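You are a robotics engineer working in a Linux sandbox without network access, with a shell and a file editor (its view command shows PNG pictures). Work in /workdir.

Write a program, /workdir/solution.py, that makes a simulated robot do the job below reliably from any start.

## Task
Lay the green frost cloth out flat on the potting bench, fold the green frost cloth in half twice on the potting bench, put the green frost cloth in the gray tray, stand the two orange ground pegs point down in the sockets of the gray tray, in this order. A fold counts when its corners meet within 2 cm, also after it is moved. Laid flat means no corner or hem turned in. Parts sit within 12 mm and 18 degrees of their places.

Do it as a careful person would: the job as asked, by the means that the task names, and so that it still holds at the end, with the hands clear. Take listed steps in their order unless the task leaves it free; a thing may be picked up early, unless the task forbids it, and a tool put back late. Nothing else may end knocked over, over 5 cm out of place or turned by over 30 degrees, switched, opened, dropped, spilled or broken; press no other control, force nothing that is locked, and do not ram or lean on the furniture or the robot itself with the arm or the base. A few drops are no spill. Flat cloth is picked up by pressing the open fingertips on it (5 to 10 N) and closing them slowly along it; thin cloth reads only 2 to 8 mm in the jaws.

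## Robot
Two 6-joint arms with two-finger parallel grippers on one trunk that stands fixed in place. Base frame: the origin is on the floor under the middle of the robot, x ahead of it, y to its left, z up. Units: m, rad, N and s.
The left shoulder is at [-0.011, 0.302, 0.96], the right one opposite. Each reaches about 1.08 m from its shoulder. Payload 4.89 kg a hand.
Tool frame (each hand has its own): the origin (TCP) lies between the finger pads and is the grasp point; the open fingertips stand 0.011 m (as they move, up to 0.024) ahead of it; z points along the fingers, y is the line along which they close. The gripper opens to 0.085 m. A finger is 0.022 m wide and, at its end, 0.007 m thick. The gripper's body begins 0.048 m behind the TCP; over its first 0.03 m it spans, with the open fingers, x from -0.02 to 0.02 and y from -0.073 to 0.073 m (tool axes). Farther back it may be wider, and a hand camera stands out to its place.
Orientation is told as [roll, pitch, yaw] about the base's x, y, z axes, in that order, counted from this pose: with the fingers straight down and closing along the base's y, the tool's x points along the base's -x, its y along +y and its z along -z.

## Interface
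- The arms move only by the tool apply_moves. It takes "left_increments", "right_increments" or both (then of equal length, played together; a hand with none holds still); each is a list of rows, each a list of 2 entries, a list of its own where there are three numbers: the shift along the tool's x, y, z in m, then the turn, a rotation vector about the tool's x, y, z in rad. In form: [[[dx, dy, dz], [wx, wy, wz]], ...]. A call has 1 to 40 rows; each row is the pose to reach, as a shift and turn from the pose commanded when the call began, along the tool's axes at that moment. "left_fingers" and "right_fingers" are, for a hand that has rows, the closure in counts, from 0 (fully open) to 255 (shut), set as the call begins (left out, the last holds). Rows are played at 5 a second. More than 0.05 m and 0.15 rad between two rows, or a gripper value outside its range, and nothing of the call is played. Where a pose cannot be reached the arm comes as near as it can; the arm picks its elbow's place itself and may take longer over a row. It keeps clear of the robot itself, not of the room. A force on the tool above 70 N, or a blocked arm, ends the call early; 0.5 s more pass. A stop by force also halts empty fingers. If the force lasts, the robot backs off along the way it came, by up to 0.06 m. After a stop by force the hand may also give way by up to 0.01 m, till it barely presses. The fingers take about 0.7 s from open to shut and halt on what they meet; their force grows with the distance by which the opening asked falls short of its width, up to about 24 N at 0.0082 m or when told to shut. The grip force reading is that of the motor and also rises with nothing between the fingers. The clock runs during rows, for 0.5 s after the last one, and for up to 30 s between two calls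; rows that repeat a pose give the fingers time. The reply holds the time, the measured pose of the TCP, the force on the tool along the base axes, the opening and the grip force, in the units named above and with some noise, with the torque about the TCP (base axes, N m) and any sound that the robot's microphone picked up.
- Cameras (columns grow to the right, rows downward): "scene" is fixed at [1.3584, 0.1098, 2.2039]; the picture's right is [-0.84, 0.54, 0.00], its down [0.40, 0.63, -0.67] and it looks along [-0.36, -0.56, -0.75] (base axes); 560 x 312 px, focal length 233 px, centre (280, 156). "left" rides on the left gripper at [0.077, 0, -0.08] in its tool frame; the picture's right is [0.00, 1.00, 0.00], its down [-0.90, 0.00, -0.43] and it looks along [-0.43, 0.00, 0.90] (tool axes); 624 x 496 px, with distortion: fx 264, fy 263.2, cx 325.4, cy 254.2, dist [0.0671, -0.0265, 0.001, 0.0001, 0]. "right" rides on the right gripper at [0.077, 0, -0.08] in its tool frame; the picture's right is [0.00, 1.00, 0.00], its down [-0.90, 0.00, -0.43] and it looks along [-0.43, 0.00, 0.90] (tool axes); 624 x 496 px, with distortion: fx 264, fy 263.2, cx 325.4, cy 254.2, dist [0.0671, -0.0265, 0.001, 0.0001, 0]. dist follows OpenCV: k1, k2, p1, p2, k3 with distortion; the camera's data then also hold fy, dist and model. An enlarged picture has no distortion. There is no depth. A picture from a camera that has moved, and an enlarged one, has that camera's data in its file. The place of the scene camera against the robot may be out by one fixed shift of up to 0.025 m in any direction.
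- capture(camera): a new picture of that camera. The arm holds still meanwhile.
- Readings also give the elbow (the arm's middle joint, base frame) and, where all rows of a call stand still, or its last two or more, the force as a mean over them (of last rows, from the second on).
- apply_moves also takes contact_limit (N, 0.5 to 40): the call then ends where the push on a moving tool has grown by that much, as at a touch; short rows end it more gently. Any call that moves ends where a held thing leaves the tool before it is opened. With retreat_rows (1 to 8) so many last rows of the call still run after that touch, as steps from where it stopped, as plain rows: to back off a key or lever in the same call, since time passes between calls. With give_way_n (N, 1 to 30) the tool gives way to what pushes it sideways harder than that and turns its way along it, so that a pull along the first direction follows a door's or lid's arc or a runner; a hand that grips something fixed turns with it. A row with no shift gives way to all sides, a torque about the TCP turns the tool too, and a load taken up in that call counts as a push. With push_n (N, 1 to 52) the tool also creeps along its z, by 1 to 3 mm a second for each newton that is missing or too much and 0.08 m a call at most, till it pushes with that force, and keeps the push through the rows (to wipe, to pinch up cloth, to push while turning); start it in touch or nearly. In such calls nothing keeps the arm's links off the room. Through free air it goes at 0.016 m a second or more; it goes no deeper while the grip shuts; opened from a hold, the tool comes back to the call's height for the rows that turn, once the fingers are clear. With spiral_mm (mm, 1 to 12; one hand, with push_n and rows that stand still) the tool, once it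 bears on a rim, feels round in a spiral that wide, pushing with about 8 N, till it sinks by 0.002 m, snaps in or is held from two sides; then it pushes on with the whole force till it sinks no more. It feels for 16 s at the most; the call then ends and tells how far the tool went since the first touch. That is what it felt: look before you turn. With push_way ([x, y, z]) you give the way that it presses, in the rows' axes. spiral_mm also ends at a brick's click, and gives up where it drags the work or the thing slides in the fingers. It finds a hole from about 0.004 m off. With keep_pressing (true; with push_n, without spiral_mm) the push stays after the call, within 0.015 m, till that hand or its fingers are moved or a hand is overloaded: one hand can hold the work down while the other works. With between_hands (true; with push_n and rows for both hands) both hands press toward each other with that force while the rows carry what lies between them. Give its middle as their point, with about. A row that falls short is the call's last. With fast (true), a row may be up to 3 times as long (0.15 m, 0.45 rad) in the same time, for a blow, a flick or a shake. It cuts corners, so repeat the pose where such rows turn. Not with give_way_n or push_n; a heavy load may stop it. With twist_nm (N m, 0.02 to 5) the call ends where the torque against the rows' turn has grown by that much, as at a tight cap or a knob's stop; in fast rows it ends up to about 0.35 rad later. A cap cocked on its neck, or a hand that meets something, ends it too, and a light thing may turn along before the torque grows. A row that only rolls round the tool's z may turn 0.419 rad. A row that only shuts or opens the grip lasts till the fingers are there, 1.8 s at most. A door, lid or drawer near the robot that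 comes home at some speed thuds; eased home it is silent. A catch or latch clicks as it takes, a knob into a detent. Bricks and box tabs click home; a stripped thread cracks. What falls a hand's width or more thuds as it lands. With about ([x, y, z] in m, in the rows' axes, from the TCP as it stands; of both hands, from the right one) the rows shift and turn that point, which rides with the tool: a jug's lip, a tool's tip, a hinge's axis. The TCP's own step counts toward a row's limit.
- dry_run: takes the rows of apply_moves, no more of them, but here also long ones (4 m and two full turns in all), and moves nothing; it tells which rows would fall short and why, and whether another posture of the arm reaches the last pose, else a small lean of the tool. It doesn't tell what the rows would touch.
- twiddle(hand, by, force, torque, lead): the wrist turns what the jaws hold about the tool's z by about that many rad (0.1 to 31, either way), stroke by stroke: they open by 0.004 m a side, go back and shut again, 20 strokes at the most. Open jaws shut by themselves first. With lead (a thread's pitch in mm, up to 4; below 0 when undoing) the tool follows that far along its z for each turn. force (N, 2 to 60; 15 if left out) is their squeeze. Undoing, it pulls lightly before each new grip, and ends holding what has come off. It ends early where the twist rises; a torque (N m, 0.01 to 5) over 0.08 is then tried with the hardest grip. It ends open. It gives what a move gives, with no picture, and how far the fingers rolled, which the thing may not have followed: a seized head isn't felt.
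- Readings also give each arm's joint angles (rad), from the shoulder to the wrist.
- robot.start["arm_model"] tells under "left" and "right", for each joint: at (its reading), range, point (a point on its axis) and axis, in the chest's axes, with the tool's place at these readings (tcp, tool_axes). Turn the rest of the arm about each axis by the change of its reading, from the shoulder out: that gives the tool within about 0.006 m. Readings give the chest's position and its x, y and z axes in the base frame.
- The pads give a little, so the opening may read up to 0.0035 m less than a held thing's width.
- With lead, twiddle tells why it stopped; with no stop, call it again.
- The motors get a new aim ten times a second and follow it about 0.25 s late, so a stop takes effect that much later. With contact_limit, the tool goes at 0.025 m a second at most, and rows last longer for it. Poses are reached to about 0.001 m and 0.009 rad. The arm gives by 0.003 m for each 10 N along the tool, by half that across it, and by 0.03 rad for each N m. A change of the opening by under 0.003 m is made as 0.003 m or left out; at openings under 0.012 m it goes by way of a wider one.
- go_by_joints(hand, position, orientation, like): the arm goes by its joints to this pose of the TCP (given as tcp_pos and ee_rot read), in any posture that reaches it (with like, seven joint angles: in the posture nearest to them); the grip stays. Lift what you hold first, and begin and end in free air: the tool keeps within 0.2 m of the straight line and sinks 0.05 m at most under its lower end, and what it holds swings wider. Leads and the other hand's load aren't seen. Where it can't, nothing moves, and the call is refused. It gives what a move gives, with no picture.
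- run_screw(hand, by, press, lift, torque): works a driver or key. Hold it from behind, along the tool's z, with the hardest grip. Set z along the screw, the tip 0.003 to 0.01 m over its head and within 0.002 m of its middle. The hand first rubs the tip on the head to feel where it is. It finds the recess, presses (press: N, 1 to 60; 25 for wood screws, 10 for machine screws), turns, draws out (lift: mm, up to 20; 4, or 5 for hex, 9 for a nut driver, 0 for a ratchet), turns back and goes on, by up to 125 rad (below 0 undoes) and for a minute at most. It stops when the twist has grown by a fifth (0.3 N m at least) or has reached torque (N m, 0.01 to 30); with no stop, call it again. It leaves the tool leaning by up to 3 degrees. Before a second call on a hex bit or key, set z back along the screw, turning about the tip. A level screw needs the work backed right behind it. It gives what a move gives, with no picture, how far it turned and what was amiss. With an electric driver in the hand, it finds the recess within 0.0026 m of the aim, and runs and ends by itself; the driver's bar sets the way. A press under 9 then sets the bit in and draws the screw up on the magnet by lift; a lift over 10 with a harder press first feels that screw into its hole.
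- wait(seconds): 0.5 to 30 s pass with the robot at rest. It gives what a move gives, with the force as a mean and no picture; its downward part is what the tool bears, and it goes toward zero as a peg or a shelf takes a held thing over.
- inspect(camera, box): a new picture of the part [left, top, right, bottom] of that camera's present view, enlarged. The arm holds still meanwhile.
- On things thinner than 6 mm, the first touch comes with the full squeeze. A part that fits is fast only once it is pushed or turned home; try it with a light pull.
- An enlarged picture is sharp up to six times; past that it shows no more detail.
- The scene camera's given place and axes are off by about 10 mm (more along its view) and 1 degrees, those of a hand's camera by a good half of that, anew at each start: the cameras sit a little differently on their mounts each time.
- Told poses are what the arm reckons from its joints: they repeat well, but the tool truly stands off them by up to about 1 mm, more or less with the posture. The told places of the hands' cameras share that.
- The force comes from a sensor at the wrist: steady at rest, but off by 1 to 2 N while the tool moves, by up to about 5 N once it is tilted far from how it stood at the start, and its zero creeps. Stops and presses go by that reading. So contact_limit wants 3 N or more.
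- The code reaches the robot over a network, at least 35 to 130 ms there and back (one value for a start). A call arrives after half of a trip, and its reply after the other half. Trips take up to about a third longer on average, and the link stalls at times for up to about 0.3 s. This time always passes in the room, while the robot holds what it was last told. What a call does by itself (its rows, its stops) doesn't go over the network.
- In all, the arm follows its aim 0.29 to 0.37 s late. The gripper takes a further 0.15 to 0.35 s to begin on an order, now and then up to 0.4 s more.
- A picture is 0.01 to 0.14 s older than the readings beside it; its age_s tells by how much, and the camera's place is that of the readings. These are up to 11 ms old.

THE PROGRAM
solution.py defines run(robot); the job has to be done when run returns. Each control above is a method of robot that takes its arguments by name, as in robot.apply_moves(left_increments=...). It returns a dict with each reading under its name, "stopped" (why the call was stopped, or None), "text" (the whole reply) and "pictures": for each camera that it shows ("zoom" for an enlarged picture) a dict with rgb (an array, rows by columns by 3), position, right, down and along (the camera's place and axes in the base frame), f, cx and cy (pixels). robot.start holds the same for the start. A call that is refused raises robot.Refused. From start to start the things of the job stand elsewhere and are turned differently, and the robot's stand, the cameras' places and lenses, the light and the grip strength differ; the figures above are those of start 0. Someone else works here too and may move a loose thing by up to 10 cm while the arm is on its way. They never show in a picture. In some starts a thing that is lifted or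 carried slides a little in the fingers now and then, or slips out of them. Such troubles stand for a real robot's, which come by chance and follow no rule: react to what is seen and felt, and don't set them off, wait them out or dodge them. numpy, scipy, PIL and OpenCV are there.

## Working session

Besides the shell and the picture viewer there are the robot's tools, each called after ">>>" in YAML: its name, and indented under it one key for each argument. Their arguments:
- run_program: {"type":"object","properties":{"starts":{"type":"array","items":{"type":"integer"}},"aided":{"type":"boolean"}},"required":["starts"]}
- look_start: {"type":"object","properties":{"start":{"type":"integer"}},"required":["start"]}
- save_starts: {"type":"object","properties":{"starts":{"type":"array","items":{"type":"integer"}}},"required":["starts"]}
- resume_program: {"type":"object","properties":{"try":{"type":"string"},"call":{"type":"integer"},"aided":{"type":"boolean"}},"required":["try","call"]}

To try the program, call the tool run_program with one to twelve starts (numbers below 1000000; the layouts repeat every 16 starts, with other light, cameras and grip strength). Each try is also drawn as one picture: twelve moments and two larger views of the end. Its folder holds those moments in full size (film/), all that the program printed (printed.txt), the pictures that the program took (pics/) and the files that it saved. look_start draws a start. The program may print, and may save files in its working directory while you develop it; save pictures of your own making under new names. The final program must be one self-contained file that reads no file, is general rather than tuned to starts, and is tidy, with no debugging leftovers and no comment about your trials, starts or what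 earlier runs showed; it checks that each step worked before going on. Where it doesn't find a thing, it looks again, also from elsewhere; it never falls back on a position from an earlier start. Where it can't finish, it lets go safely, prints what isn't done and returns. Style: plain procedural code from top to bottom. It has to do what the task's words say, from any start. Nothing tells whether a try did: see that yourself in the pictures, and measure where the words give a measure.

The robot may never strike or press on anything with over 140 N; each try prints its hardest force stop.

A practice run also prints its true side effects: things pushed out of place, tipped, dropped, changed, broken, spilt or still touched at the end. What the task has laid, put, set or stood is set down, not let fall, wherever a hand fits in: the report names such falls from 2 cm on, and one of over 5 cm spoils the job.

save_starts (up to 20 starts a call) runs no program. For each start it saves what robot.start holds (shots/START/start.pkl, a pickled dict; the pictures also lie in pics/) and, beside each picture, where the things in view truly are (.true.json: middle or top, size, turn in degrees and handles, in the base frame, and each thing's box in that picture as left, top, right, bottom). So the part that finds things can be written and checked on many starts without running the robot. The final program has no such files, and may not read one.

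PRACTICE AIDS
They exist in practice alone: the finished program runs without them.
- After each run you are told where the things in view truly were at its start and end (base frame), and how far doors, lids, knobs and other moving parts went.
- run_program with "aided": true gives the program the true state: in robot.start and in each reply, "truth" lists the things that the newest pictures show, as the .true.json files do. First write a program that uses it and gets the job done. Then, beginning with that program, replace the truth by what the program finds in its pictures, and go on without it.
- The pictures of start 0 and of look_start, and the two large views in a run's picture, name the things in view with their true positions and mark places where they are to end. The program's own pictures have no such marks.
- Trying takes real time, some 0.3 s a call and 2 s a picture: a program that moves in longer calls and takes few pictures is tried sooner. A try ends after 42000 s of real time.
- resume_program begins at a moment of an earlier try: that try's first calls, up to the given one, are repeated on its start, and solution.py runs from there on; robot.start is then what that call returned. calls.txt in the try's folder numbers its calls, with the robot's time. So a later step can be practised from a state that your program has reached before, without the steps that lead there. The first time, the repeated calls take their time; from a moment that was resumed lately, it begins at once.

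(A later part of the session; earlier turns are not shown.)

```bash
cd /workdir; cat dev/core.py
```

```text
from types import SimpleNamespace

import cv2
import numpy as np
from scipy.ndimage import gaussian_filter1d, maximum_filter1d
from scipy.optimize import least_squares
from scipy.spatial.distance import cdist
from scipy.spatial.transform import Rotation

HANDS = ("left", "right")
DOWN = np.diag([-1.0, 1.0, -1.0])
SHORT, LONG = 0.374, 0.453
EDGE, FAR, SIDE = -0.264, 0.138, -0.195
RIGHTWARD, DRAG = np.array([0.0, -1.0]), np.array([0.914, -0.407])
PLUMB = np.pi / 2
TIP, SWIFT = 0.024, 0.1
BOTTLE = np.array([(0.056, -0.78, height) for height in (0.05, 0.1, 0.15, 0.2)])
RIM = 0.063
SOCKET = (-0.157, 0.06)
FINGERS_ROW = 318
S = SimpleNamespace()


class Unfinished(Exception):
    """A step could not be done."""


# ---------------------------------------------------------------- geometry

def unit(v):
    return np.asarray(v, float) / np.linalg.norm(v)


def heading(v):
    return np.arctan2(v[1], v[0])


def along(angle):
    return np.array([np.cos(angle), np.sin(angle)])


def wrap(angle):
    return (angle + np.pi) % (2 * np.pi) - np.pi


def cross(a, b):
    return a[..., 0] * b[..., 1] - a[..., 1] * b[..., 0]


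def to_bench(point):
    return S.axes.T @ (np.asarray(point) - S.origin)


def set_frame(origin, yaw):
    """Work in the frame with this origin and yaw from now on."""
    S.origin, S.axes = np.array(origin, float), Rotation.from_euler("z", yaw).as_matrix()
    S.shoulder = {h: to_bench(np.add(S.robot.start["chest position"], S.robot.start["arm_model"][h]["point"][0]))
                  for h in HANDS}
    S.aim, S.told = {}, {h: tool(h) for h in HANDS}
    for hand in HANDS:
        place, axes = tool(hand)
        S.aim[hand] = np.array([*place, heading(axes[:, 1]) - np.pi / 2, 0.0, 0.0])
        S.aim[hand][3] = wrap(S.aim[hand][3])


def tool(hand):
    axes = Rotation.from_euler("xyz", S.now[hand + "_ee_rot"]).as_matrix() @ DOWN
    return to_bench(S.now[hand + "_tcp_pos"]), S.axes.T @ axes


def attitude(yaw=0.0, tilt=0.0, roll=0.0):
    return Rotation.from_euler("xyz", [roll, -tilt, yaw]).as_matrix() @ DOWN


def arm_span(hand, place, axes):
    """How far upper arm and forearm must stretch for a tool pose, and the arm's bearing."""
    wrist = place - 0.242 * axes[:, 2] - S.shoulder[hand]
    offset = -0.134 if hand == "left" else 0.134
    bearing = heading(wrist) - np.arcsin(np.clip(offset / np.hypot(*wrist[:2]), -1, 1))
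    side = np.array([*along(bearing + np.pi / 2), 0])
    return np.linalg.norm(wrist - offset * side - 0.1 * unit(np.cross(axes[:, 2], side))), bearing


def bearing_to(hand, spot):
    return arm_span(hand, np.array([*spot[:2], 0.0]), DOWN)[1]


def skeleton(hand, place, axes):
    """Points along the middle of an arm's links for a tool pose."""
    span, bearing = arm_span(hand, place, axes)
    side = np.array([*along(bearing + np.pi / 2), 0])
    base, offset, centre = S.shoulder[hand], (-0.134 if hand == "left" else 0.134) * side, place - 0.242 * axes[:, 2]
    wrist = centre - 0.1 * unit(np.cross(axes[:, 2], side))
    way, run = unit(wrist - offset - base), min(0.425, (span ** 2 + 0.425 ** 2 - 0.392 ** 2) / (2 * span))
    elbow = base + run * way + np.sqrt(0.425 ** 2 - run ** 2) * np.cross(way, side)
    joints = [base, base + offset, elbow + offset, elbow, wrist - offset, wrist, centre, place + axes @ [0.03, 0, -0.07]]
    return np.concatenate([np.linspace(a, b, 10) for a, b in zip(joints, joints[1:])])


def strain(hand, place, axes):
    """By how much a tool pose is too far out, too near the arm's base or too near the bottle, and where to lean."""
    links, (span, bearing) = skeleton(hand, place, axes), arm_span(hand, place, axes)
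    outward = np.array([*along(bearing), (place - links[0])[2]])
    cramped = max(0.18 - cdist(links[60:], links[:20]).min(), 0.2 - np.hypot(*(links[60] - links[0])[:2]))
    return max((span - 0.805, outward), (cramped, (links[0] - place) * [1, 1, 0]),
               (0.105 - cdist(links[30:], BOTTLE).min(), np.array([0, -1, 0])), key=lambda pair: pair[0])


def reaching(hand, pose, most=1.6):
    """The tool's place and axes for a pose, leaning about the fingertips as far as the arm demands."""
    axes, options = attitude(*pose[3:]), []
    tips = pose[:3] + TIP * axes[:, 2]
    for _ in np.arange(0, most, 0.03):
        place = tips - TIP * axes[:, 2]
        excess, way = strain(hand, place, axes)
        options.append((excess, place, axes))
        if excess < 0:
            break
        axes = Rotation.from_rotvec(0.03 * unit(np.cross(axes[:, 2], way))).as_matrix() @ axes
    return min(options, key=lambda option: option[0])[1:]


def clearance(poses):
    """The least distance between the two arms' links, with the hands at these poses or else where they are."""
    return cdist(*(skeleton(h, *reaching(h, np.array(poses.get(h, S.aim[h]), float))) for h in HANDS)).min()


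def within_reach(hand, pose):
    """Whether a hand can take a pose just as it is given."""
    return strain(hand, np.array(pose[:3]), attitude(*pose[3:]))[0] < 0 and abs(pose[3] - bearing_to(hand, pose)) < 2.8


def farthest(hand, y, z, lean):
    """How far over the bench a hand gets along a line, leaning by no more than so much."""
    for x in np.arange(0.2, EDGE, -0.01):
        if strain(hand, *reaching(hand, np.array([x, y, z + TIP, 0, 0, 0]), lean))[0] < 0:
            break
    return x


# ------------------------------------------------------------------ motion

def act(name, **args):
    reply = getattr(S.robot, name)(**args)
    if "left_tcp_pos" in reply:
        S.now = reply
    return reply


def between(hand, start, end, share):
    """A pose part of the way from one to another, passing wide of the arm's base."""
    pose, base = start + share * (end - start), S.shoulder[hand][:2]
    radius = max(np.linalg.norm(pose[:2] - base), min(0.3, *(np.linalg.norm(p[:2] - base) for p in (start, end))))
    return np.array([*(base + radius * unit(pose[:2] - base)), *pose[2:]])


def move(step=0.045, fingers=None, settle=0, pressed=False, options=None, **ways):
    """Lead hands through poses (x, y, z, yaw, tilt, roll); what is None or left out stays. True if undisturbed."""
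    pace = max(1.0, step / 0.045)
    rows = {h: [S.told[h] if pressed else tool(h)] for h in ways}
    for leg in zip(*ways.values()):
        ends = {h: np.array([old if new is None else new for old, new in zip(S.aim[h], [*pose] + [None] * 6)])
                for h, pose in zip(ways, leg)}
        count = max(max(np.linalg.norm((ends[h] - S.aim[h])[:3]) / step,
                        np.linalg.norm((ends[h] - S.aim[h])[3:]) / (0.13 * pace)) for h in ways)
        for share in [*np.linspace(0, 1, int(count) + 2)[1:], 1.0][:None if pace > 1 and count > 0.1 else -1]:
            poses = {h: reaching(h, between(h, S.aim[h], ends[h], share)) for h in ways}
            gaps = {h: (place - rows[h][-1][0], Rotation.from_matrix(rows[h][-1][1].T @ axes).as_rotvec())
                    for h, (place, axes) in poses.items()}
            parts = 1 + int(max(max(np.linalg.norm(shift) / 0.048, np.linalg.norm(turn) / 0.14)
                                for shift, turn in gaps.values()) / pace)
            for hand, (shift, turn) in gaps.items():
                for _ in range(parts):
                    place, axes = rows[hand][-1]
                    rows[hand].append((place + shift / parts, axes @ Rotation.from_rotvec(turn / parts).as_matrix()))
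        S.aim.update(ends)
    rows = {h: way + way[-1:] * settle for h, way in rows.items()}
    for first in range(0, len(next(iter(rows.values()))) - 1, 39):
        args = dict(options or {}, fast=True) if pace > 1 else dict(options or {})
        for hand, way in rows.items():
            place, axes = way[first]
            args[hand + "_increments"] = [[(axes.T @ (p - place)).tolist(),
                                           Rotation.from_matrix(axes.T @ a).as_rotvec().tolist()]
                                          for p, a in way[first + 1:first + 40]]
            S.told[hand] = way[:first + 40][-1]
            if fingers is not None:
                args[hand + "_fingers"] = fingers
        stopped = act("apply_moves", **args)["stopped"]
        if stopped or max(np.linalg.norm(tool(h)[0] - S.told[h][0]) for h in ways) > 0.012:
            for hand in ways:
                place, axes = S.told[hand] = tool(hand)
                S.aim[hand][:3] = place
                S.aim[hand][3] += wrap(heading(axes[:, 1]) - np.pi / 2 - S.aim[hand][3])
            return False
    return True


def can_go(hand, *poses):
    """Whether the robot says that a hand gets through these poses just as they are given."""
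    place, axes = tool(hand)
    rows = [[(axes.T @ (pose[:3] - place)).tolist(), Rotation.from_matrix(axes.T @ attitude(*pose[3:])).as_rotvec().tolist()]
            for pose in np.array(poses)]
    return "short" not in S.robot.dry_run(**{hand + "_increments": rows})["text"]


def other(hand):
    return HANDS[hand == "left"]


def parked(hand):
    """A pose for an idle hand, out of the other's way."""
    x, y = S.shoulder[hand][:2]
    spot = (max(x + 0.15, -0.45), min(y + 0.42, 0.67)) if hand == "left" else (max(x + 0.32, -0.25), -0.8)
    return (*spot, 0.36, 0.0, 0.0, 0.0)


def lift(hand, height):
    """The waypoint straight above a hand that is at least so high."""
    return None, None, max(S.aim[hand][2], height)


def park(hand):
    if np.linalg.norm(S.aim[hand] - parked(hand)) > 0.01:
        move(**{hand: [lift(hand, 0.2), parked(hand)]}, step=SWIFT, fingers=0)


def grip(hands, fingers, rows=2, **options):
    args = {}
    for hand in hands:
        args[hand + "_increments"] = [[[0, 0, 0], [0, 0, 0]]] * rows
        args[hand + "_fingers"] = fingers
    act("apply_moves", **args, **options)


def counts(opening):
    return int(round(255 * (1 - opening / 0.0853)))


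# ------------------------------------------------------------------ seeing

def camera(picture, fix):
    """Place and axes of the camera in the working frame, with its mount's error taken out."""
    axes = S.axes.T @ np.array([picture["right"], picture["down"], picture["along"]]).T
    return to_bench(picture["position"]) + axes @ fix[:3], axes @ Rotation.from_rotvec(fix[3:]).as_matrix()


def project(picture, fix, points):
    place, axes = camera(picture, fix)
    seen = (points - place) @ axes
    x, y = (np.clip(seen[..., i] / np.maximum(seen[..., 2], 1e-3), -1.5, 1.5) for i in (0, 1))
    k1, k2, p1, p2, k3 = picture.get("dist", np.zeros(5))
    r = x * x + y * y
    radial = 1 + k1 * r + k2 * r ** 2 + k3 * r ** 3
    x, y = x * radial + 2 * p1 * x * y + p2 * (r + 2 * x * x), y * radial + p1 * (r + 2 * y * y) + 2 * p2 * x * y
    return np.stack([picture["cx"] + picture["f"] * x, picture["cy"] + picture.get("fy", picture["f"]) * y], -1)


def top_view(picture, fix, middle, half, height, cell):
    """The picture drawn onto a level square (columns along x, rows along y), and which cells it shows."""
    ticks = np.arange(-half, half, cell)
    x, y = np.meshgrid(middle[0] + ticks, middle[1] + ticks)
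    pixels = project(picture, fix, np.dstack([x, y, np.full_like(x, height)])).astype(np.float32)
    rgb = cv2.remap(np.ascontiguousarray(picture["rgb"]), pixels, None, cv2.INTER_CUBIC)
    shown = (pixels > 1).all(-1) & (pixels < np.array(picture["rgb"].shape[1::-1]) - 2).all(-1)
    return SimpleNamespace(rgb=rgb, shown=shown, pixels=pixels, corner=np.array(middle[:2]) - half, cell=cell, x=x, y=y)


def logs_of(view):
    return np.log(cv2.GaussianBlur(view.rgb.astype(np.float32), (0, 0), 1.0) + 6).transpose(2, 0, 1)


def green_of(view):
    """Cells that are greener than the bench round them, in light or shade."""
    red, green, blue = logs_of(view)
    tint = green - (red + blue) / 2
    ground = np.median(np.append(tint[view.shown & (tint < 0.12)], 0.02))
    mask = ((tint > ground + 0.075) & (green > red - 0.05) & view.shown).astype(np.uint8)
    return cv2.morphologyEx(cv2.medianBlur(mask, 3), cv2.MORPH_CLOSE, np.ones((3, 3)))


def outline_of(view, mask):
    """The largest patch's border, counterclockwise, a point every millimetre; None without one."""
    borders = cv2.findContours(mask, cv2.RETR_EXTERNAL, cv2.CHAIN_APPROX_NONE)[0]
    border = max(borders, key=cv2.contourArea, default=None)
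    if border is None or cv2.contourArea(border) * view.cell ** 2 < 0.0004:
        return None
    line = gaussian_filter1d(border[:, 0] * view.cell + view.corner, 1.0, axis=0, mode="wrap")
    line = line if cross(line, np.roll(line, -1, 0)).sum() > 0 else line[::-1]
    length = np.concatenate([[0], np.cumsum(np.linalg.norm(np.diff(line, axis=0), axis=1))])
    return np.stack([np.interp(np.arange(0, length[-1], 0.001), length, line[:, i]) for i in (0, 1)], 1)


def straight_run(line):
    """How many millimetres of a line run straight from its start."""
    for length in range(10, min(len(line) // 2, 600), 5):
        if np.abs(cross(line[:length] - line[0], unit(line[length] - line[0]))).max() > 0.0012 + 0.000025 * length:
            break
    return length


def corners_of(line):
    """The outline's points that may be corners of the cloth, with their inward direction and a merit."""
    back, ahead = line - np.roll(line, 16, 0), np.roll(line, -16, 0) - line
    turn = np.arctan2(cross(back, ahead), (back * ahead).sum(1))
    found = []
    for index in np.flatnonzero((turn > 0.9) & (turn == maximum_filter1d(turn, 25, mode="wrap"))):
        onward = np.roll(line, -index, 0)
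        sides = onward[4:], onward[::-1][3:]
        a, b = (unit(side[12:20].mean(0) - side[:8].mean(0)) for side in sides)
        angle = np.arctan2(cross(a, b), a @ b)
        if not 0.3 < angle < 2.4:
            continue
        tip = sides[0][:20].mean(0) + a * cross(sides[1][:20].mean(0) - sides[0][:20].mean(0), b) / cross(a, b)
        blunt = np.linalg.norm(line - tip, axis=1).min() * np.tan(angle / 2)
        runs = [straight_run(side) / 1000 for side in sides]
        merit = -abs(angle - 1.55) / 0.25 - max(0, blunt - 0.0012) / 0.001 + np.log(min(*runs, 0.08) / 0.02)
        found.append(SimpleNamespace(place=tip if blunt < 0.003 and angle > 1.1 else line[index], inward=unit(a + b),
                                     index=index, angle=angle, blunt=blunt, runs=runs, merit=merit))
    return found


def orange_of(view):
    red, green, blue = logs_of(view)
    return np.minimum(red - blue, 3 * (red - green)) * view.shown


def pegs_in(view):
    """The orange pegs lying in a view: the middle of each and the way its point shows."""
    orange, found = orange_of(view), []
    for level in (0.6, 0.52, 0.7, 0.45, 0.85, 0.39, 0.33, 0.27, 1.0, 0.22):
        labels = cv2.connectedComponents((orange > level).astype(np.uint8))[1]
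        for label in np.flatnonzero(np.abs(np.bincount(labels.ravel()) * view.cell ** 2 - 0.0018) < 0.0009):
            cells = np.stack([view.x[labels == label], view.y[labels == label]], 1)
            middle = cells.mean(0)
            way = np.linalg.svd(cells - middle, full_matrices=False)[2][0]
            run, side = (cells - middle) @ way, cross(way, cells - middle)
            place = middle + way * (run.max() + run.min()) / 2
            if (0.088 < np.ptp(run) < 0.115 and 0.02 < np.ptp(side) < 0.042
                    and all(np.linalg.norm(place - peg.place) > 0.02 for peg in found)):
                found.append(SimpleNamespace(place=place, way=way * np.sign(run.max() + run.min())))
    return found


def shade_of(view):
    """A function that gives the view's brightness, on a logarithmic scale, at places."""
    shade = np.log(cv2.cvtColor(view.rgb, cv2.COLOR_RGB2GRAY).astype(np.float32) + 10)
    shade = cv2.GaussianBlur(shade, (0, 0), 0.0006 / view.cell)
    return lambda points: cv2.remap(shade, ((points - view.corner) / view.cell).astype(np.float32), None,
                                    cv2.INTER_LINEAR, borderMode=cv2.BORDER_REPLICATE)


def rings_in(view):
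    """Places that look like a socket's mouth in a view drawn at its height, with their merits, the best first."""
    at, grid = shade_of(view), np.dstack([view.x, view.y])
    rings = sum(np.tanh((at(grid + 0.012 * way) - at(grid + 0.0085 * way)) / 0.2)
                for way in along(np.arange(16) * np.pi / 8).T) / 16 * view.shown
    rings = cv2.GaussianBlur(rings.astype(np.float32), (0, 0), 0.0007 / view.cell)
    peaks = (rings == cv2.dilate(rings, np.ones((15, 15)))) & (rings > 0.35)
    return sorted(zip(grid[peaks], rings[peaks]), key=lambda ring: -ring[1])[:25]


def tray_in(view):
    """The tray's middle, yaw and sockets in a view drawn at the height of its rim; None if it does not show."""
    at, rings, best = shade_of(view), rings_in(view), (0.9, None)
    for left, left_merit in rings:
        for right, right_merit in rings:
            if abs(np.linalg.norm(left - right) - 2 * SOCKET[1]) < 0.006:
                across = unit(left - right)
                ahead = np.array([across[1], -across[0]])
                middle = (left + right) / 2 - SOCKET[0] * ahead
                walls = middle + np.array([np.outer(np.linspace(-0.13, 0.0, 30), ahead) + side * 0.122 * across
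                                           for side in (1, -1)])
                rim = np.tanh(np.ptp([at(walls + shift * across) for shift in np.linspace(-0.004, 0.004, 7)], axis=0) / 0.3)
                merit = min(left_merit, right_merit) + rim.mean(1).min()
                if merit > best[0]:
                    best = merit, SimpleNamespace(middle=middle, yaw=heading(ahead), sockets=[left, right], merit=merit)
    return best[1]


def landmarks(picture):
    """Distinct spots on the bench in a picture: their rays in the camera's axes, looks and bearings."""
    place, axes = camera(picture, np.zeros(6))
    view = top_view(picture, np.zeros(6), place, 1.3 * place[2], 0.0, place[2] / 300)
    usable = (cv2.erode(view.shown.astype(np.uint8), np.ones((9, 9))) > 0) & (view.pixels[..., 1] < FINGERS_ROW)
    usable &= (view.x > EDGE) & (view.x < 0.2) & (view.y > -0.75)
    keys, looks = cv2.SIFT_create(2000, contrastThreshold=0.006).detectAndCompute(
        cv2.cvtColor(view.rgb, cv2.COLOR_RGB2GRAY), usable.astype(np.uint8))
    spots = np.array([[*((np.array(k.pt) - 0.25) * view.cell + view.corner), 0] for k in keys]).reshape(-1, 3)
    return SimpleNamespace(spots=spots, rays=(spots - place) @ axes, looks=looks, angles=np.radians([k.angle for k in keys]))


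def mount_error(pictures):
    """The camera's shift and turn on its mount that make the pictures agree, and how many spots bear it out."""
    marks, pairs = [landmarks(p) for p in pictures], []
    for i, a in enumerate(marks):
        for j, b in enumerate(marks[:i]):
            if min(len(a.spots), len(b.spots)) > 1:
                same = np.array([(m.queryIdx, m.trainIdx) for m, n in cv2.BFMatcher().knnMatch(a.looks, b.looks, k=2)
                                 if m.distance < 0.8 * n.distance], int).reshape(-1, 2).T
                same = same[:, (np.linalg.norm(a.spots[same[0]] - b.spots[same[1]], axis=1) < 0.04)
                            & (np.cos(a.angles[same[0]] - b.angles[same[1]]) > 0.9)]
                pairs.append(((i, a.rays[same[0]]), (j, b.rays[same[1]])))

    def misses(fix):
        cameras, gaps = [camera(p, fix) for p in pictures], [0.05 * fix]
        for pair in pairs:
            ends = []
            for index, rays in pair:
                place, rays = cameras[index][0], rays @ cameras[index][1].T
                ends.append(place[:2] - rays[:, :2] * place[2] / rays[:, 2:])
            gaps.append((ends[0] - ends[1]).ravel())
        return np.concatenate(gaps)

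    fix = np.zeros(6)
    for scale in (0.01, 0.003, 0.001, 0.0005):
        fix = least_squares(misses, fix, loss="cauchy", f_scale=scale, x_scale=0.01).x
    return fix, (np.abs(misses(fix)[6:]).reshape(-1, 2).max(1) < 0.001).sum()


def snap(hand):
    return act("capture", camera=hand)["pictures"][hand]


def enlarged(hand, middle, half, height):
    """A sharp picture of a level square, from where the hand stands."""
    lens = dict(S.lens[hand])
    place, axes = tool(hand)
    lens.update(position=S.origin + S.axes @ (place + axes @ S.mount[hand][0]),
                **dict(zip(("right", "down", "along"), (S.axes @ axes @ S.mount[hand][1]).T)))
    pixels = project(lens, S.fix[hand], np.array([[middle[0] + a, middle[1] + b, height]
                                                  for a in (-half, 0, half) for b in (-half, 0, half)]))
    low, high = np.maximum(pixels.min(0), 0), np.minimum(pixels.max(0), [lens["rgb"].shape[1], FINGERS_ROW])
    return act("inspect", camera=hand, box=[int(v) for v in (*low, *high)])["pictures"]["zoom"]


def zoom(hand, middle, half, height=0.002, cell=0.001):
    return top_view(enlarged(hand, middle, half, height), S.fix[hand], middle, half, height, cell)


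def eye_pose(hand, eye, *angles):
    """The pose that puts the hand's camera at a place."""
    return (*(np.array(eye) - attitude(*angles) @ S.mount[hand][0]), *angles, *[0] * (3 - len(angles)))


# ------------------------------------------------------------------ survey

def wake(robot):
    S.robot, S.now = robot, robot.start
    set_frame((0, 0, 0.8), 0.0)
    S.lens = {h: robot.start["pictures"][h] for h in HANDS}
    S.fix = {h: np.zeros(6) for h in HANDS}
    S.mount = {}
    for hand in HANDS:
        (place, axes), (eye, eye_axes) = tool(hand), camera(S.lens[hand], S.fix[hand])
        S.mount[hand] = axes.T @ (eye - place), axes.T @ eye_axes


def find_kit():
    """Take the bench's frame roughly from the two pegs, seen from high above."""
    for ahead, aside, yaw in ((0.5, 0.0, 0.0), (0.6, 0.15, 0.3), (0.42, -0.15, -0.3), (0.65, -0.1, 0.0)):
        move(left=[(ahead, aside + 0.25, 0.47, yaw)], right=[(ahead, aside - 0.3, 0.47, yaw)], fingers=0, settle=1)
        for hand in HANDS:
            pegs = pegs_in(top_view(snap(hand), S.fix[hand], (0.6, 0.0), 0.8, 0.022, 0.002))
            for a in pegs:
                for b in pegs:
                    gap = b.place - a.place
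                    if 0.1 < np.linalg.norm(gap) < 0.18 and a.way @ b.way < -0.9 and cross(a.place, gap) > 0:
                        yaw = heading(gap) - np.pi / 2
                        set_frame((*((a.place + b.place) / 2 + 0.227 * along(yaw)), S.origin[2]), yaw)
                        return
    raise Unfinished("the pegs and the tray were not found")


def survey():
    """Measure the bench's height, the cameras' mounts and the tray, whose middle becomes the frame's origin."""
    find_kit()
    move(left=[(-0.21, 0.2, 0.3, 0.0), (None, None, 0.055)], right=[(-0.05, -0.45, 0.4, 0.0), ()], fingers=255)
    if move(left=[(None, None, -0.02)], step=0.01, options={"contact_limit": 4}):
        raise Unfinished("the bench was not felt")
    S.origin[2] += tool("left")[0][2] - TIP
    S.aim["left"][2] = TIP
    move(left=[(None, None, 0.25)])
    eyes = {"left": (-0.2, 0.06, 0.32), "right": (-0.1, -0.45, 0.32)}
    pictures = {h: [] for h in HANDS}
    for angles in ((1.0, -0.2, 0.0), (0.0, -0.2, 0.4), (0.0, -0.2, -0.4), (-0.9, -0.2, 0.0), (0.0, 0.1, 0.0)):
        move(**{h: [eye_pose(h, eyes[h], *angles)] for h in HANDS}, fingers=0, settle=2)
        for hand in HANDS:
            pictures[hand].append(snap(hand))
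    for hand in HANDS:
        S.fix[hand], support = mount_error(pictures[hand])
        note('fix', hand, (S.fix[hand] * 1000).round(1), support)
    tray = find_tray()
    set_frame(S.origin + S.axes @ [*tray.middle, 0], heading(S.axes[:, 0]) + tray.yaw)


def find_tray():
    for x, y, z, yaw in ((-0.2, 0.0, 0.32, 0.0), (-0.17, 0.06, 0.36, 0.4), (-0.25, -0.05, 0.42, -0.3)):
        move(left=[eye_pose("left", (x, y, z), yaw, 0.0)], fingers=0, settle=1)
        tray = tray_in(zoom("left", (-0.1, 0.0), 0.2, RIM, 0.0007))
        if tray:
            return tray
    raise Unfinished("the tray was not found")


# ------------------------------------------------------------------- cloth

def overview():
    """The cloth's outline, seen by the right hand from above the free part of the bench."""
    for y, height, half in ((-0.45, 0.52, 0.36), (-0.35, 0.6, 0.5), (-0.55, 0.58, 0.5)):
        for x in np.arange(max(-0.12, S.shoulder["right"][0] + 0.45), -0.5, -0.02):
            pose = eye_pose("right", (x, y, height), 0.0, np.arctan2(np.array([-0.3, 0.22]) - x, height).mean() - 0.18)
            if within_reach("right", pose):
                break
        move(right=[lift("right", 0.15), pose], step=SWIFT, fingers=0, settle=1)
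        view = zoom("right", (-0.04, y - 0.02), half)
        line = outline_of(view, green_of(view) * ((view.x < -0.01) | (view.y > -0.725)) * (view.x < 0.25))
        shown('over', view, line)
        if line is not None:
            return line
    raise Unfinished("the cloth was not found")


def roomy(spot, yaw, tilt):
    """Whether the hand's camera stays clear of the bench, the kit and the things beyond the free part."""
    x, y, z = np.array([*spot, 0]) + attitude(yaw, tilt) @ [0.1, 0, -0.104]
    return z > (0.1 if y > -0.16 else 0.06) and not (x > -0.04 and y < -0.7) and not (x > 0.15 and y > -0.25)


def pinch_attitude(hand, spot, closing, yaw_near=None):
    """Yaw and tilt, with level fingertips, that reach a spot and close as nearly as may be along a direction."""
    bearing, options = bearing_to(hand, spot), []
    for half_turn in (0, np.pi):
        for skew in np.arange(-8, 9) / 10:
            yaw = bearing + wrap(heading(closing) - np.pi / 2 + half_turn + skew - bearing)
            for tilt in np.arange(-8, 4) / 10:
                cost = 2 * abs(skew) + abs(tilt) + 0.15 * abs(yaw - (bearing if yaw_near is None else yaw_near))
                options.append((cost, yaw, tilt))
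    beside = skeleton(other(hand), *reaching(other(hand), S.aim[other(hand)]))
    for _, yaw, tilt in sorted(options):
        poses = [tips_at(spot, z, yaw, tilt) for z in (0.0, 0.03)]
        if (roomy(spot, yaw, tilt) and all(within_reach(hand, pose) for pose in poses)
                and cdist(beside, skeleton(hand, np.array(poses[0][:3]), attitude(yaw, tilt))).min() > 0.175):
            return yaw, tilt
    return None


def tips_at(spot, height, yaw, tilt, roll=0.0):
    """The pose that has the shut fingertips at a height over a spot."""
    return (*(np.array([*spot, height]) - TIP * attitude(yaw, tilt, roll)[:, 2]), yaw, tilt, roll)


def tips_of(hand):
    place, axes = tool(hand)
    return place + TIP * axes[:, 2]


def holds(hand):
    return 0.0008 < S.now[hand + "_opening"] < 0.02


def rise(hand, heights, **options):
    """Go straight up by these heights, counted from the commanded pose."""
    up = tool(hand)[1][2]
    act("apply_moves", **{hand + "_increments": [[(up * h).tolist(), [0, 0, 0]] for h in heights]}, **options)
    S.aim[hand][:3] = tool(hand)[0]


def pinch(hand, spot, yaw, tilt, opening, roll=0.0, press=0.002, above=0.015):
    """Press the open fingertips on the cloth, close them along it and lift a little."""
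    move(**{hand: [tips_at(spot, above, yaw, tilt, roll)]}, fingers=counts(opening), settle=1)
    f0 = S.now[hand + "_force"][2]
    move(**{hand: [tips_at(spot, -0.015, yaw, tilt, roll)]}, step=0.01, options={"contact_limit": 4})
    f1 = S.now[hand + "_force"][2]
    rise(hand, [-press])
    f2, z = S.now[hand + "_force"][2], tool(hand)[0][2]
    rise(hand, [0, 0.008, 0.016], **{hand + "_fingers": 255})
    note('   pinch', hand, 'z %.4f' % z, 'F %.0f %.0f' % (f1 - f0, f2 - f0), S.now[hand + "_opening"], near(hand))
    return S.now[hand + "_opening"] > 0.00135


def standing(spot, height, opening, yaw, tilt, roll):
    """The pose that has the point between the fingertips over a spot and their lowest edge at a height."""
    axes = attitude(yaw, tilt, roll)
    ahead = TIP - 0.057 + np.sqrt(0.057 ** 2 - (opening / 2 - 0.0063) ** 2)
    drop = 0.011 * abs(axes[2, 0]) + (opening / 2 + 0.007) * abs(axes[2, 1])
    return (*(np.array([*spot, height + drop]) - ahead * axes[:, 2]), yaw, tilt, roll)


def astride(hold, opening, height):
    """The pose with the inner finger on the cloth at the hold's depth and the outer one on the bench."""
    roll = hold.side * min(0.0016 * hold.layers / (opening + 0.007), 0.16)
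    return standing(hold.place + (hold.depth - opening / 2) * hold.inward, height, opening, hold.yaw, hold.tilt, roll)


def hold_at(hand, place, inward, layers=1, depth=0.05, yaw_near=None):
    yaw, tilt = pinch_attitude(hand, place, inward, yaw_near)
    return SimpleNamespace(place=np.array(place[:2]), inward=inward, layers=layers, depth=depth, yaw=yaw, tilt=tilt,
                           side=np.sign(along(yaw + np.pi / 2) @ inward))


def gather(hand, hold, stages=4):
    """Press the open fingertips astride a hem of several layers and sweep it up against the inner finger."""
    wide = hold.depth + 0.008
    move(**{hand: [lift(hand, 0.1), astride(hold, wide, 0.08), astride(hold, wide, 0.015)]}, fingers=counts(wide))
    move(**{hand: [astride(hold, wide, -0.003)]}, step=0.012, settle=1)
    for opening in np.linspace(wide, 0, stages + 1)[1:]:
        move(**{hand: [astride(hold, opening, -0.003)]}, fingers=counts(opening), pressed=True, settle=2)
    move(**{hand: [astride(hold, 0.0, 0.012)]}, step=0.012, settle=1)
    return S.now[hand + "_opening"]
```

```bash
cd /workdir; cat dev/flat.py
```

```text
def corners_within(view, line):
    """The outline's corners, but for those that the view's own border makes."""
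    inside = cv2.erode(view.shown.astype(np.uint8), np.ones((21, 21)), borderValue=0)
    return [c for c in (corners_of(line) if line is not None else [])
            if inside[tuple(np.clip((c.place - view.corner) / view.cell, 0, len(inside) - 1).astype(int)[::-1])]]


def blunt_corner(line, inward):
    """The outline's outermost point against a direction, taken for a corner that is turned in."""
    return SimpleNamespace(place=line[np.argmin(line @ inward)], inward=unit(inward), merit=-4.0)


def closer_look(hand, corner, yaw, tilt):
    """A corner as it shows from close above it, or None."""
    above = (*(np.array([*corner.place, 0.0]) - 0.125 * attitude(yaw, tilt)[:, 2]), yaw, tilt, 0.0)
    move(**{hand: [lift(hand, 0.12), above]}, step=SWIFT, fingers=0, settle=1)
    view = zoom(hand, corner.place, 0.07, cell=0.0005)
    line = outline_of(view, green_of(view))
    shown('close', view, line)
    if line is None or np.linalg.norm(line - corner.place, axis=1).min() > 0.03:
        return None
    alike = [c for c in corners_within(view, line) if np.linalg.norm(c.place - corner.place) < 0.035 and c.inward @ corner.inward > 0.7]
    blunt = blunt_corner(line[np.linalg.norm(line - corner.place, axis=1) < 0.035], corner.inward)
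    return max(alike + [blunt], key=lambda c: c.merit)


def pick_corner(hand, corner, yaw_near=None):
    """Look at a corner from close by and pinch it, each time a little deeper till the grip is sound."""
    for deep in (0.016, 0.021, 0.026):
        stance = pinch_attitude(hand, corner.place, corner.inward, yaw_near)
        corner = stance and closer_look(hand, corner, *stance)
        stance = corner and pinch_attitude(hand, corner.place + deep * corner.inward, corner.inward, yaw_near)
        if not stance:
            note('   no stance', hand, corner and corner.place)
            return False
        roll = 0.07 * np.sign(along(stance[0] + np.pi / 2) @ corner.inward)
        if pinch(hand, corner.place + deep * corner.inward, *stance, 2 * deep + 0.01, roll):
            return True
        grip([hand], counts(0.04))
    return False


def slide(hand, start, shift):
    """Press the shut fingertips on the cloth and draw it along the bench."""
    farther = max(start, start + shift, key=lambda p: np.linalg.norm(p - S.shoulder[hand][:2]))
    stance = pinch_attitude(hand, farther, RIGHTWARD)
    if stance:
        move(**{hand: [lift(hand, 0.1)] + [standing(start, z, 0.0, *stance, 0.0) for z in (0.07, 0.015)]}, fingers=255)
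        move(**{hand: [standing(start, -0.001, 0.0, *stance, 0.0)]}, step=0.012, options={"contact_limit": 5})
        move(**{hand: [(*(S.aim[hand][:2] + shift),)]}, step=0.02, pressed=True)
        note('   slide', start.round(3), shift.round(3), S.now[hand + '_opening'], S.now[hand + '_force'])
        move(**{hand: [lift(hand, 0.1)]})


def let_go(*hands, opening=0.06):
    grip(hands, counts(opening), rows=3)
    move(**{h: [(None, None, S.aim[h][2] + 0.1)] for h in hands})


# ------------------------------------------------- the cloth in both hands

def by_hem(left, across, span, way):
    """Ways for the hands that hold a hem from its left end on, through (distance ahead, height, the cloth's slope)."""
    ahead, ways = np.array([-across[1], across[0]]), {h: [] for h in HANDS}
    for forward, height, slope in way:
        for hand, side in zip(HANDS, (-1, 1)):
            square = round(np.cos(S.turn[hand]))
            yaw = heading(across) + S.turn[hand] + side * abs(square) * np.arctan(np.cos(slope))
            tilt = -side * square * np.arcsin(np.sin(slope) / np.sqrt(2))
            roll = -0.35 * np.cos(yaw) if hand == "left" and not square else 0.0
            run = span / 2 + side * (span / 2 - 0.01 * np.cos(slope) ** 2)
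            ways[hand].append(tips_at(left + forward * ahead + run * across, height, yaw, tilt, roll))
    return ways


def carry(span, way, **options):
    """Lead the held hem, square to the bench, through (x, height, the cloth's slope)."""
    return move(**by_hem(np.array([0.0, SIDE - 0.02 * (span < 0.378)]), RIGHTWARD, span, way), **options)


def both_hold():
    return all(holds(h) for h in HANDS)


def hang(slope, longest):
    """Lift the cloth in both hands, turn it square to the bench and draw it taut; tells the hands' distance or None."""
    left, right = (tips_of(h)[:2] for h in HANDS)
    span, top = np.linalg.norm(right - left) - 0.03, [(-0.17, LONG + 0.02, PLUMB)]
    move(**by_hem(left, unit(right - left), span, [(0.0, 0.07, (3 * slope + PLUMB) / 4)]), step=0.04)
    if both_hold() and carry(span, top):
        carry(longest, top, step=0.004, options={"contact_limit": 3})
        span = np.linalg.norm(tips_of("left") - tips_of("right")) - 0.003
        note('span %.3f' % span, [(S.now[h + '_opening'], near(h), round(np.degrees(S.aim[h][3]))) for h in HANDS], S.now['right_force']); scene('hang', 0.25, 0.42)
        return span if both_hold() else None
    return None


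def drop_of(span):
    """How far the cloth hangs down when it is held by a long hem or by a short one."""
    return SHORT if span > 0.378 else LONG


def trailing(start, travel, drop, low):
    """The way of a hem that lays the cloth hanging from it on the bench, touching down at a shallow angle."""
    runs = np.linspace(0, abs(travel), 9)
    heights = np.maximum(low, drop - np.interp(runs, (0, 0.05, 0.12, 0.205, 0.305, 0.6), (0.008, 0.026, 0.053, 0.118, 0.224, 0.65)))
    bends = np.minimum(2.4 * runs, np.interp(heights, (0.012, 0.07, 0.15, 0.26), (1.38, 1.0, 0.6, 0.33)))
    return [*zip(start + np.sign(travel) * runs, heights, PLUMB + np.sign(travel) * bends)]


def lay(span, start, end, low):
    """Lay the hanging cloth on the bench from one x to another, and bring the held hem down there."""
    drop = drop_of(span)
    return (carry(span, [(start, drop + 0.02, PLUMB)], settle=4)
            and carry(span, trailing(start, end - start, drop, low) + [(end, low, PLUMB + 1.38 * np.sign(end - start))],
                      step=0.025, settle=1))


# ------------------------------------------------------------- laying flat

def usable(corner):
    x, y = corner.place
    return EDGE + 0.012 < x < 0.22 and -0.76 < y < -0.165 and pinch_attitude("right", corner.place, corner.inward)


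def comb(span):
    """Let the cloth down before the bench and draw it over the edge, which strokes its lower hem straight."""
    end = min(FAR, farthest("left", SIDE, 0.03, 0.65))
    carry(span, [(EDGE - 0.045, SHORT + 0.03, PLUMB)], settle=4)
    carry(span, [(EDGE - 0.045, min(0.3, end - EDGE - 0.05), PLUMB), (end - 0.08, 0.08, 2.5), (end, 0.025, 2.9)], step=0.025, settle=1)


def trailing_tips():
    """The corners of the cloth that lies before the left hand which the right may take next, the best first."""
    line = overview()
    tips = [c for c in corners_of(line) if c.inward[0] < -0.3 and c.merit > -4]
    farthest_out = blunt_corner(line, [-1.0, 0.0])
    tips += [farthest_out] * all(np.linalg.norm(c.place - farthest_out.place) > 0.03 for c in tips)
    tips = [c for c in tips if c.place[0] > EDGE + 0.07 and usable(c)]
    note('tips', [(c.place.round(3), round(c.merit, 1)) for c in tips])
    return sorted(tips, key=lambda c: -np.clip(c.merit, -2.0, -0.5) - 10 * c.place[1])[:2]


def next_corner(span, triangle):
    """Lay the cloth down toward the robot and move the right hand on to a corner that trails next to the left one."""
    start = min(farthest("left", SIDE - 0.02, 0.29 if triangle else LONG, 1.6), farthest("right", SIDE, 0.0, 0.2) + 0.045, 0.1)
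    if triangle:
        carry(span, [(min(start, 0.01), 0.315, PLUMB)], settle=4)
        carry(span, [(min(start, 0.01) - 0.14, 0.215, 1.25), (-0.235, 0.05, 0.6)], step=0.025)
    else:
        lay(span, start, -0.25, 0.05)
    if not both_hold():
        return False
    let_go("right")
    move(left=[(-0.27, -0.185) if triangle else (-0.29, -0.2) if start > 0.03 else (-0.36, -0.15)])
    S.turn = {"left": max(S.turn["left"] - np.pi, -1.25), "right": 0.0}
    tips = trailing_tips() if holds("left") else []
    for tip in tips:
        if pick_corner("right", tip, -1.0):
            if S.now["right_opening"] < 0.0025 or tip is tips[-1]:
                return True
            let_go("right")
    return False


def spread(slope, longest):
    """With two corners in the hands, go on to a hem, the long one if it may be; True if the cloth was laid out by it."""
    span, fresh = hang(slope, longest), slope != PLUMB
    if span and not (fresh and span > 0.378):
        span, fresh = next_corner(span, not fresh) and hang(np.pi, 0.58), False
    if span and span > LONG + 0.015:
        span = next_corner(span, True) and hang(np.pi, 0.58)
    if not span or span > LONG + 0.015:
        return False
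    if fresh and span > 0.405:
        comb(span)
    else:
        lay(span, EDGE + 0.01, min(0.05, farthest("left", SIDE - 0.02, 0.01, 0.5)), 0.09)
    scene('away', 0.05, 0.36)
    if not both_hold():
        return False
    let_go(*HANDS, opening=0.07)
    return True


def watch_edge():
    """The outline and corners of what lies on the bench by its front edge, as the left hand sees them."""
    view = zoom("left", (-0.16, -0.28), 0.16)
    line = outline_of(view, green_of(view) * (view.x > EDGE + 0.003))
    shown('tail', view)
    return line, corners_within(view, line)


def take_tail():
    """Draw the cloth that hangs from the right hand over the bench's edge, and take its last corner in the left."""
    crossing, aside = np.array([EDGE, -0.235]), along(-0.9)
    for height in (0.38, 0.27):
        park("left")
        move(right=[(None, None, 0.32, None, 0, 0), (-0.2, -0.3, 0.62, 0.9), (*(crossing - 0.05 * DRAG),)], settle=4)
        move(right=[(None, None, height), (*(crossing + (height - 0.04) * DRAG), 0.24)], step=0.03)
        if not holds("right"):
            return False
        move(left=[eye_pose("left", (-0.25, -0.1, 0.3), 0.0, 0.0)], step=SWIFT, fingers=0, settle=1)
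        for _ in range(6):
            line = watch_edge()[0]
            if line is None or line[:, 0].min() > EDGE + 0.025:
                break
            pull = 0.022 if line[:, 0].min() > EDGE + 0.006 else 0.045
            move(right=[(*(S.aim["right"][:3] + pull * np.array([*DRAG, 0.3])),)], step=0.02, settle=1)
        reach, height = min(np.linalg.norm(S.aim["right"][:2] - crossing), 0.46), S.aim["right"][2] - 0.05
        for more in (0.0, 0.06):
            move(right=[(*(crossing + (reach + more) * aside), height, 0.65)])
            tail = min(watch_edge()[1], key=lambda c: c.place @ DRAG - 0.012 * max(c.merit, -3), default=None)
            note('tail', tail and (tail.place.round(3), round(tail.merit, 1)), near('right'))
            if not holds("right"):
                return False
            if tail and tail.place[0] > EDGE + 0.012 and tail.place[1] < -0.165:
                if pick_corner("left", tail, 0.8):
                    return True
                break
    move(right=[(None, None, 0.06)])
    let_go("right")
    return False


def hems_of(line):
    """Hems that lie straight between two sound corners, each as its corners in the outline's order."""
    corners = [c for c in corners_of(line) if c.merit > -1.5 and c.place[0] > EDGE + 0.008]
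    hems = []
    for a, b in zip(corners, corners[1:] + corners[:1]):
        between = np.roll(line, -a.index, 0)[:(b.index - a.index) % len(line)]
        if (SHORT - 0.04 < np.linalg.norm(b.place - a.place) < LONG + 0.022
                and np.abs(cross(between - a.place, unit(b.place - a.place))).max() < 0.03):
            hems.append((a, b))
    return hems


def take_hem(hem):
    """Take the near hem's left and right corner in the two hands, or else nothing."""
    left, right = hem
    way = heading(right.place - left.place)
    if not pick_corner("right", right, way + np.pi / 4):
        return False
    if not pick_corner("left", left, 0.8):
        let_go("right")
        return False
    S.turn = {"left": np.pi * round((S.aim["left"][3] - way + np.pi / 4) / np.pi), "right": 0.0}
    return True


def box_of(line):
    """The outline's near left, far left, far right and near right corners."""
    return np.array([line[np.argmax(line @ way)] for way in ([-1, 1], [1, 1], [1, -1], [-1, -1])])


def area_of(line):
    return cross(line, np.roll(line, -1, 0)).sum() / 2


def draw_up(line):
    """If the open cloth lies too near the bench's edge, draw it on by its far hem, or by a far corner that lags."""
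    box = box_of(line)
    far, lags = box[1:3], FAR - box[1:3, 0]
    if not (line[:, 0].min() < EDGE + 0.014 and lags.max() > 0.004 and LONG - 0.05 < far[0, 1] - far[1, 1] < LONG + 0.02
            and area_of(line) > -0.85 * area_of(box)):
        return False
    aside = np.clip(SIDE + 0.005 - LONG / 2 - far[:, 1].mean(), -0.03, 0.03)
    if lags.min() > 0.03:
        middle = line[np.argmin(np.linalg.norm(line - far.mean(0), axis=1))]
        slide("right", middle - [0.03, 0.0], np.array([lags.min() - 0.01, aside]))
    else:
        side = lags.argmax()
        slide("right", far[side] + [-0.025, 0.025 if side else -0.025], np.array([min(lags[side] + 0.012, 0.06), aside / 2]))
    return True


def near_hem(line):
    """The two ends of the outline's near side, be they sound corners or not; None if they make no hem."""
    ends = []
    for inward in ([1.0, -1.0], [1.0, 1.0]):
        blunt = blunt_corner(line, inward)
        ends.append(max([blunt] + [c for c in corners_of(line) if np.linalg.norm(c.place - blunt.place) < 0.025
                                   and c.inward @ blunt.inward > 0.8], key=lambda c: c.merit))
    hem = ends[1].place - ends[0].place
    return ends if 0.27 < -hem[1] < LONG + 0.02 and abs(hem[0]) < 0.15 else None


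def draw_off_board(hem):
    """If a hem's left corner lies on the board, draw the hem to the right by its other corner."""
    left, right = hem
    if left.place[1] < -0.168 or not usable(right):
        return False
    slide("right", right.place + 0.035 * right.inward, (left.place[1] + 0.21) * RIGHTWARD)
    return True


def lies_flat(line):
    box = box_of(line)
    return (len(hems_of(line)) == 4 and area_of(line) > 0.965 * SHORT * LONG
            and np.linalg.norm(box[0] - box[3]) > LONG - 0.025 and box[0, 1] > -0.3)


def take_any(line, tried):
    """Take the likeliest corner in the right hand, or else any part of the cloth's edge."""
    corner = max(filter(usable, corners_of(line)), key=lambda c: c.merit - 3 * times_in(tried, c.place), default=None)
    if corner and times_in(tried, corner.place) < 2:
        tried.append(corner.place)
        pick_corner("right", corner)
        return
    sides = np.roll(line, -8, 0) - np.roll(line, 8, 0)
    edge = [SimpleNamespace(place=place, inward=along(heading(side) + np.pi / 2)) for place, side in zip(line[::20], sides[::20])]
    edge.sort(key=lambda e: times_in(tried, e.place) - np.linalg.norm(e.place - line.mean(0)))
    spot = next(filter(usable, edge), None)
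    if spot is None:
        raise Unfinished("the cloth lies out of reach")
    tried.append(spot.place)
    stance = pinch_attitude("right", spot.place, spot.inward)
    move(right=[tips_at(spot.place, 0.1, *stance)], step=SWIFT)
    pinch("right", spot.place + 0.025 * spot.inward, *stance, 0.06, above=0.04)


def times_in(tried, place):
    return sum(np.linalg.norm(place - earlier) < 0.015 for earlier in tried)


def clear_hands():
    """Put down what the left hand holds, unless the right holds it too, and get that hand out of the way."""
    if both_hold():
        let_go("left")
    elif holds("left"):
        park("right")
        y = next((y for y in (-0.33, -0.28) if clearance({"left": (-0.17, y, 0.56, 0, 0, 0)}) > 0.19), -0.24)
        move(left=[(None, None, 0.3, None, 0, 0), (-0.17, y, 0.56, 0.0)], settle=2)
        move(left=[(None, None, 0.25), (min(0.0, farthest("left", y, 0.0, 0.5)), y, 0.05)], step=0.035)
        let_go("left")
    park("left")


def lay_flat():
    """Open the cloth till it lies flat with a long hem toward the robot; tells its outline."""
    tried, laid = [], False
    for _ in range(40):
        clear_hands()
        if not holds("right"):
            line = overview()
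            note('area %.3f' % (area_of(line) / SHORT / LONG), 'hems', len(hems_of(line)), [((c.place * 1000).round().astype(int).tolist(), round(float(c.merit), 1)) for c in corners_of(line) if c.merit > -2.5][:5])
            if lies_flat(line):
                return line
            if S.now['time'] - D.t0 > D.cap: raise Unfinished('slow')
            if draw_up(line):
                continue
            if area_of(line) > 0.9 * SHORT * LONG:
                for p in box_of(line):
                    if min(np.linalg.norm(c.place - p) - 0.01 * min(c.merit + 1.5, 0) for c in corners_of(line)) > 0.008: look('right', p, 0.06, 'ear', 0.2)
            hem = near_hem(line) if area_of(line) > (0.35 if laid else 0.55) * SHORT * LONG else None
            if hem and times_in(tried, hem[0].place) < 2:
                tried.append(hem[0].place)
                if draw_off_board(hem):
                    continue
                if all(map(usable, hem)):
                    laid = not take_hem(hem) or spread(0.0, np.linalg.norm(hem[0].place - hem[1].place) + 0.04)
                    continue
            take_any(line, tried)
        laid = False
        if holds("right") and take_tail():
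            S.turn = {h: np.pi / 2 for h in HANDS}
            laid = spread(PLUMB, 0.6)
    raise Unfinished("the cloth does not lie flat")
```

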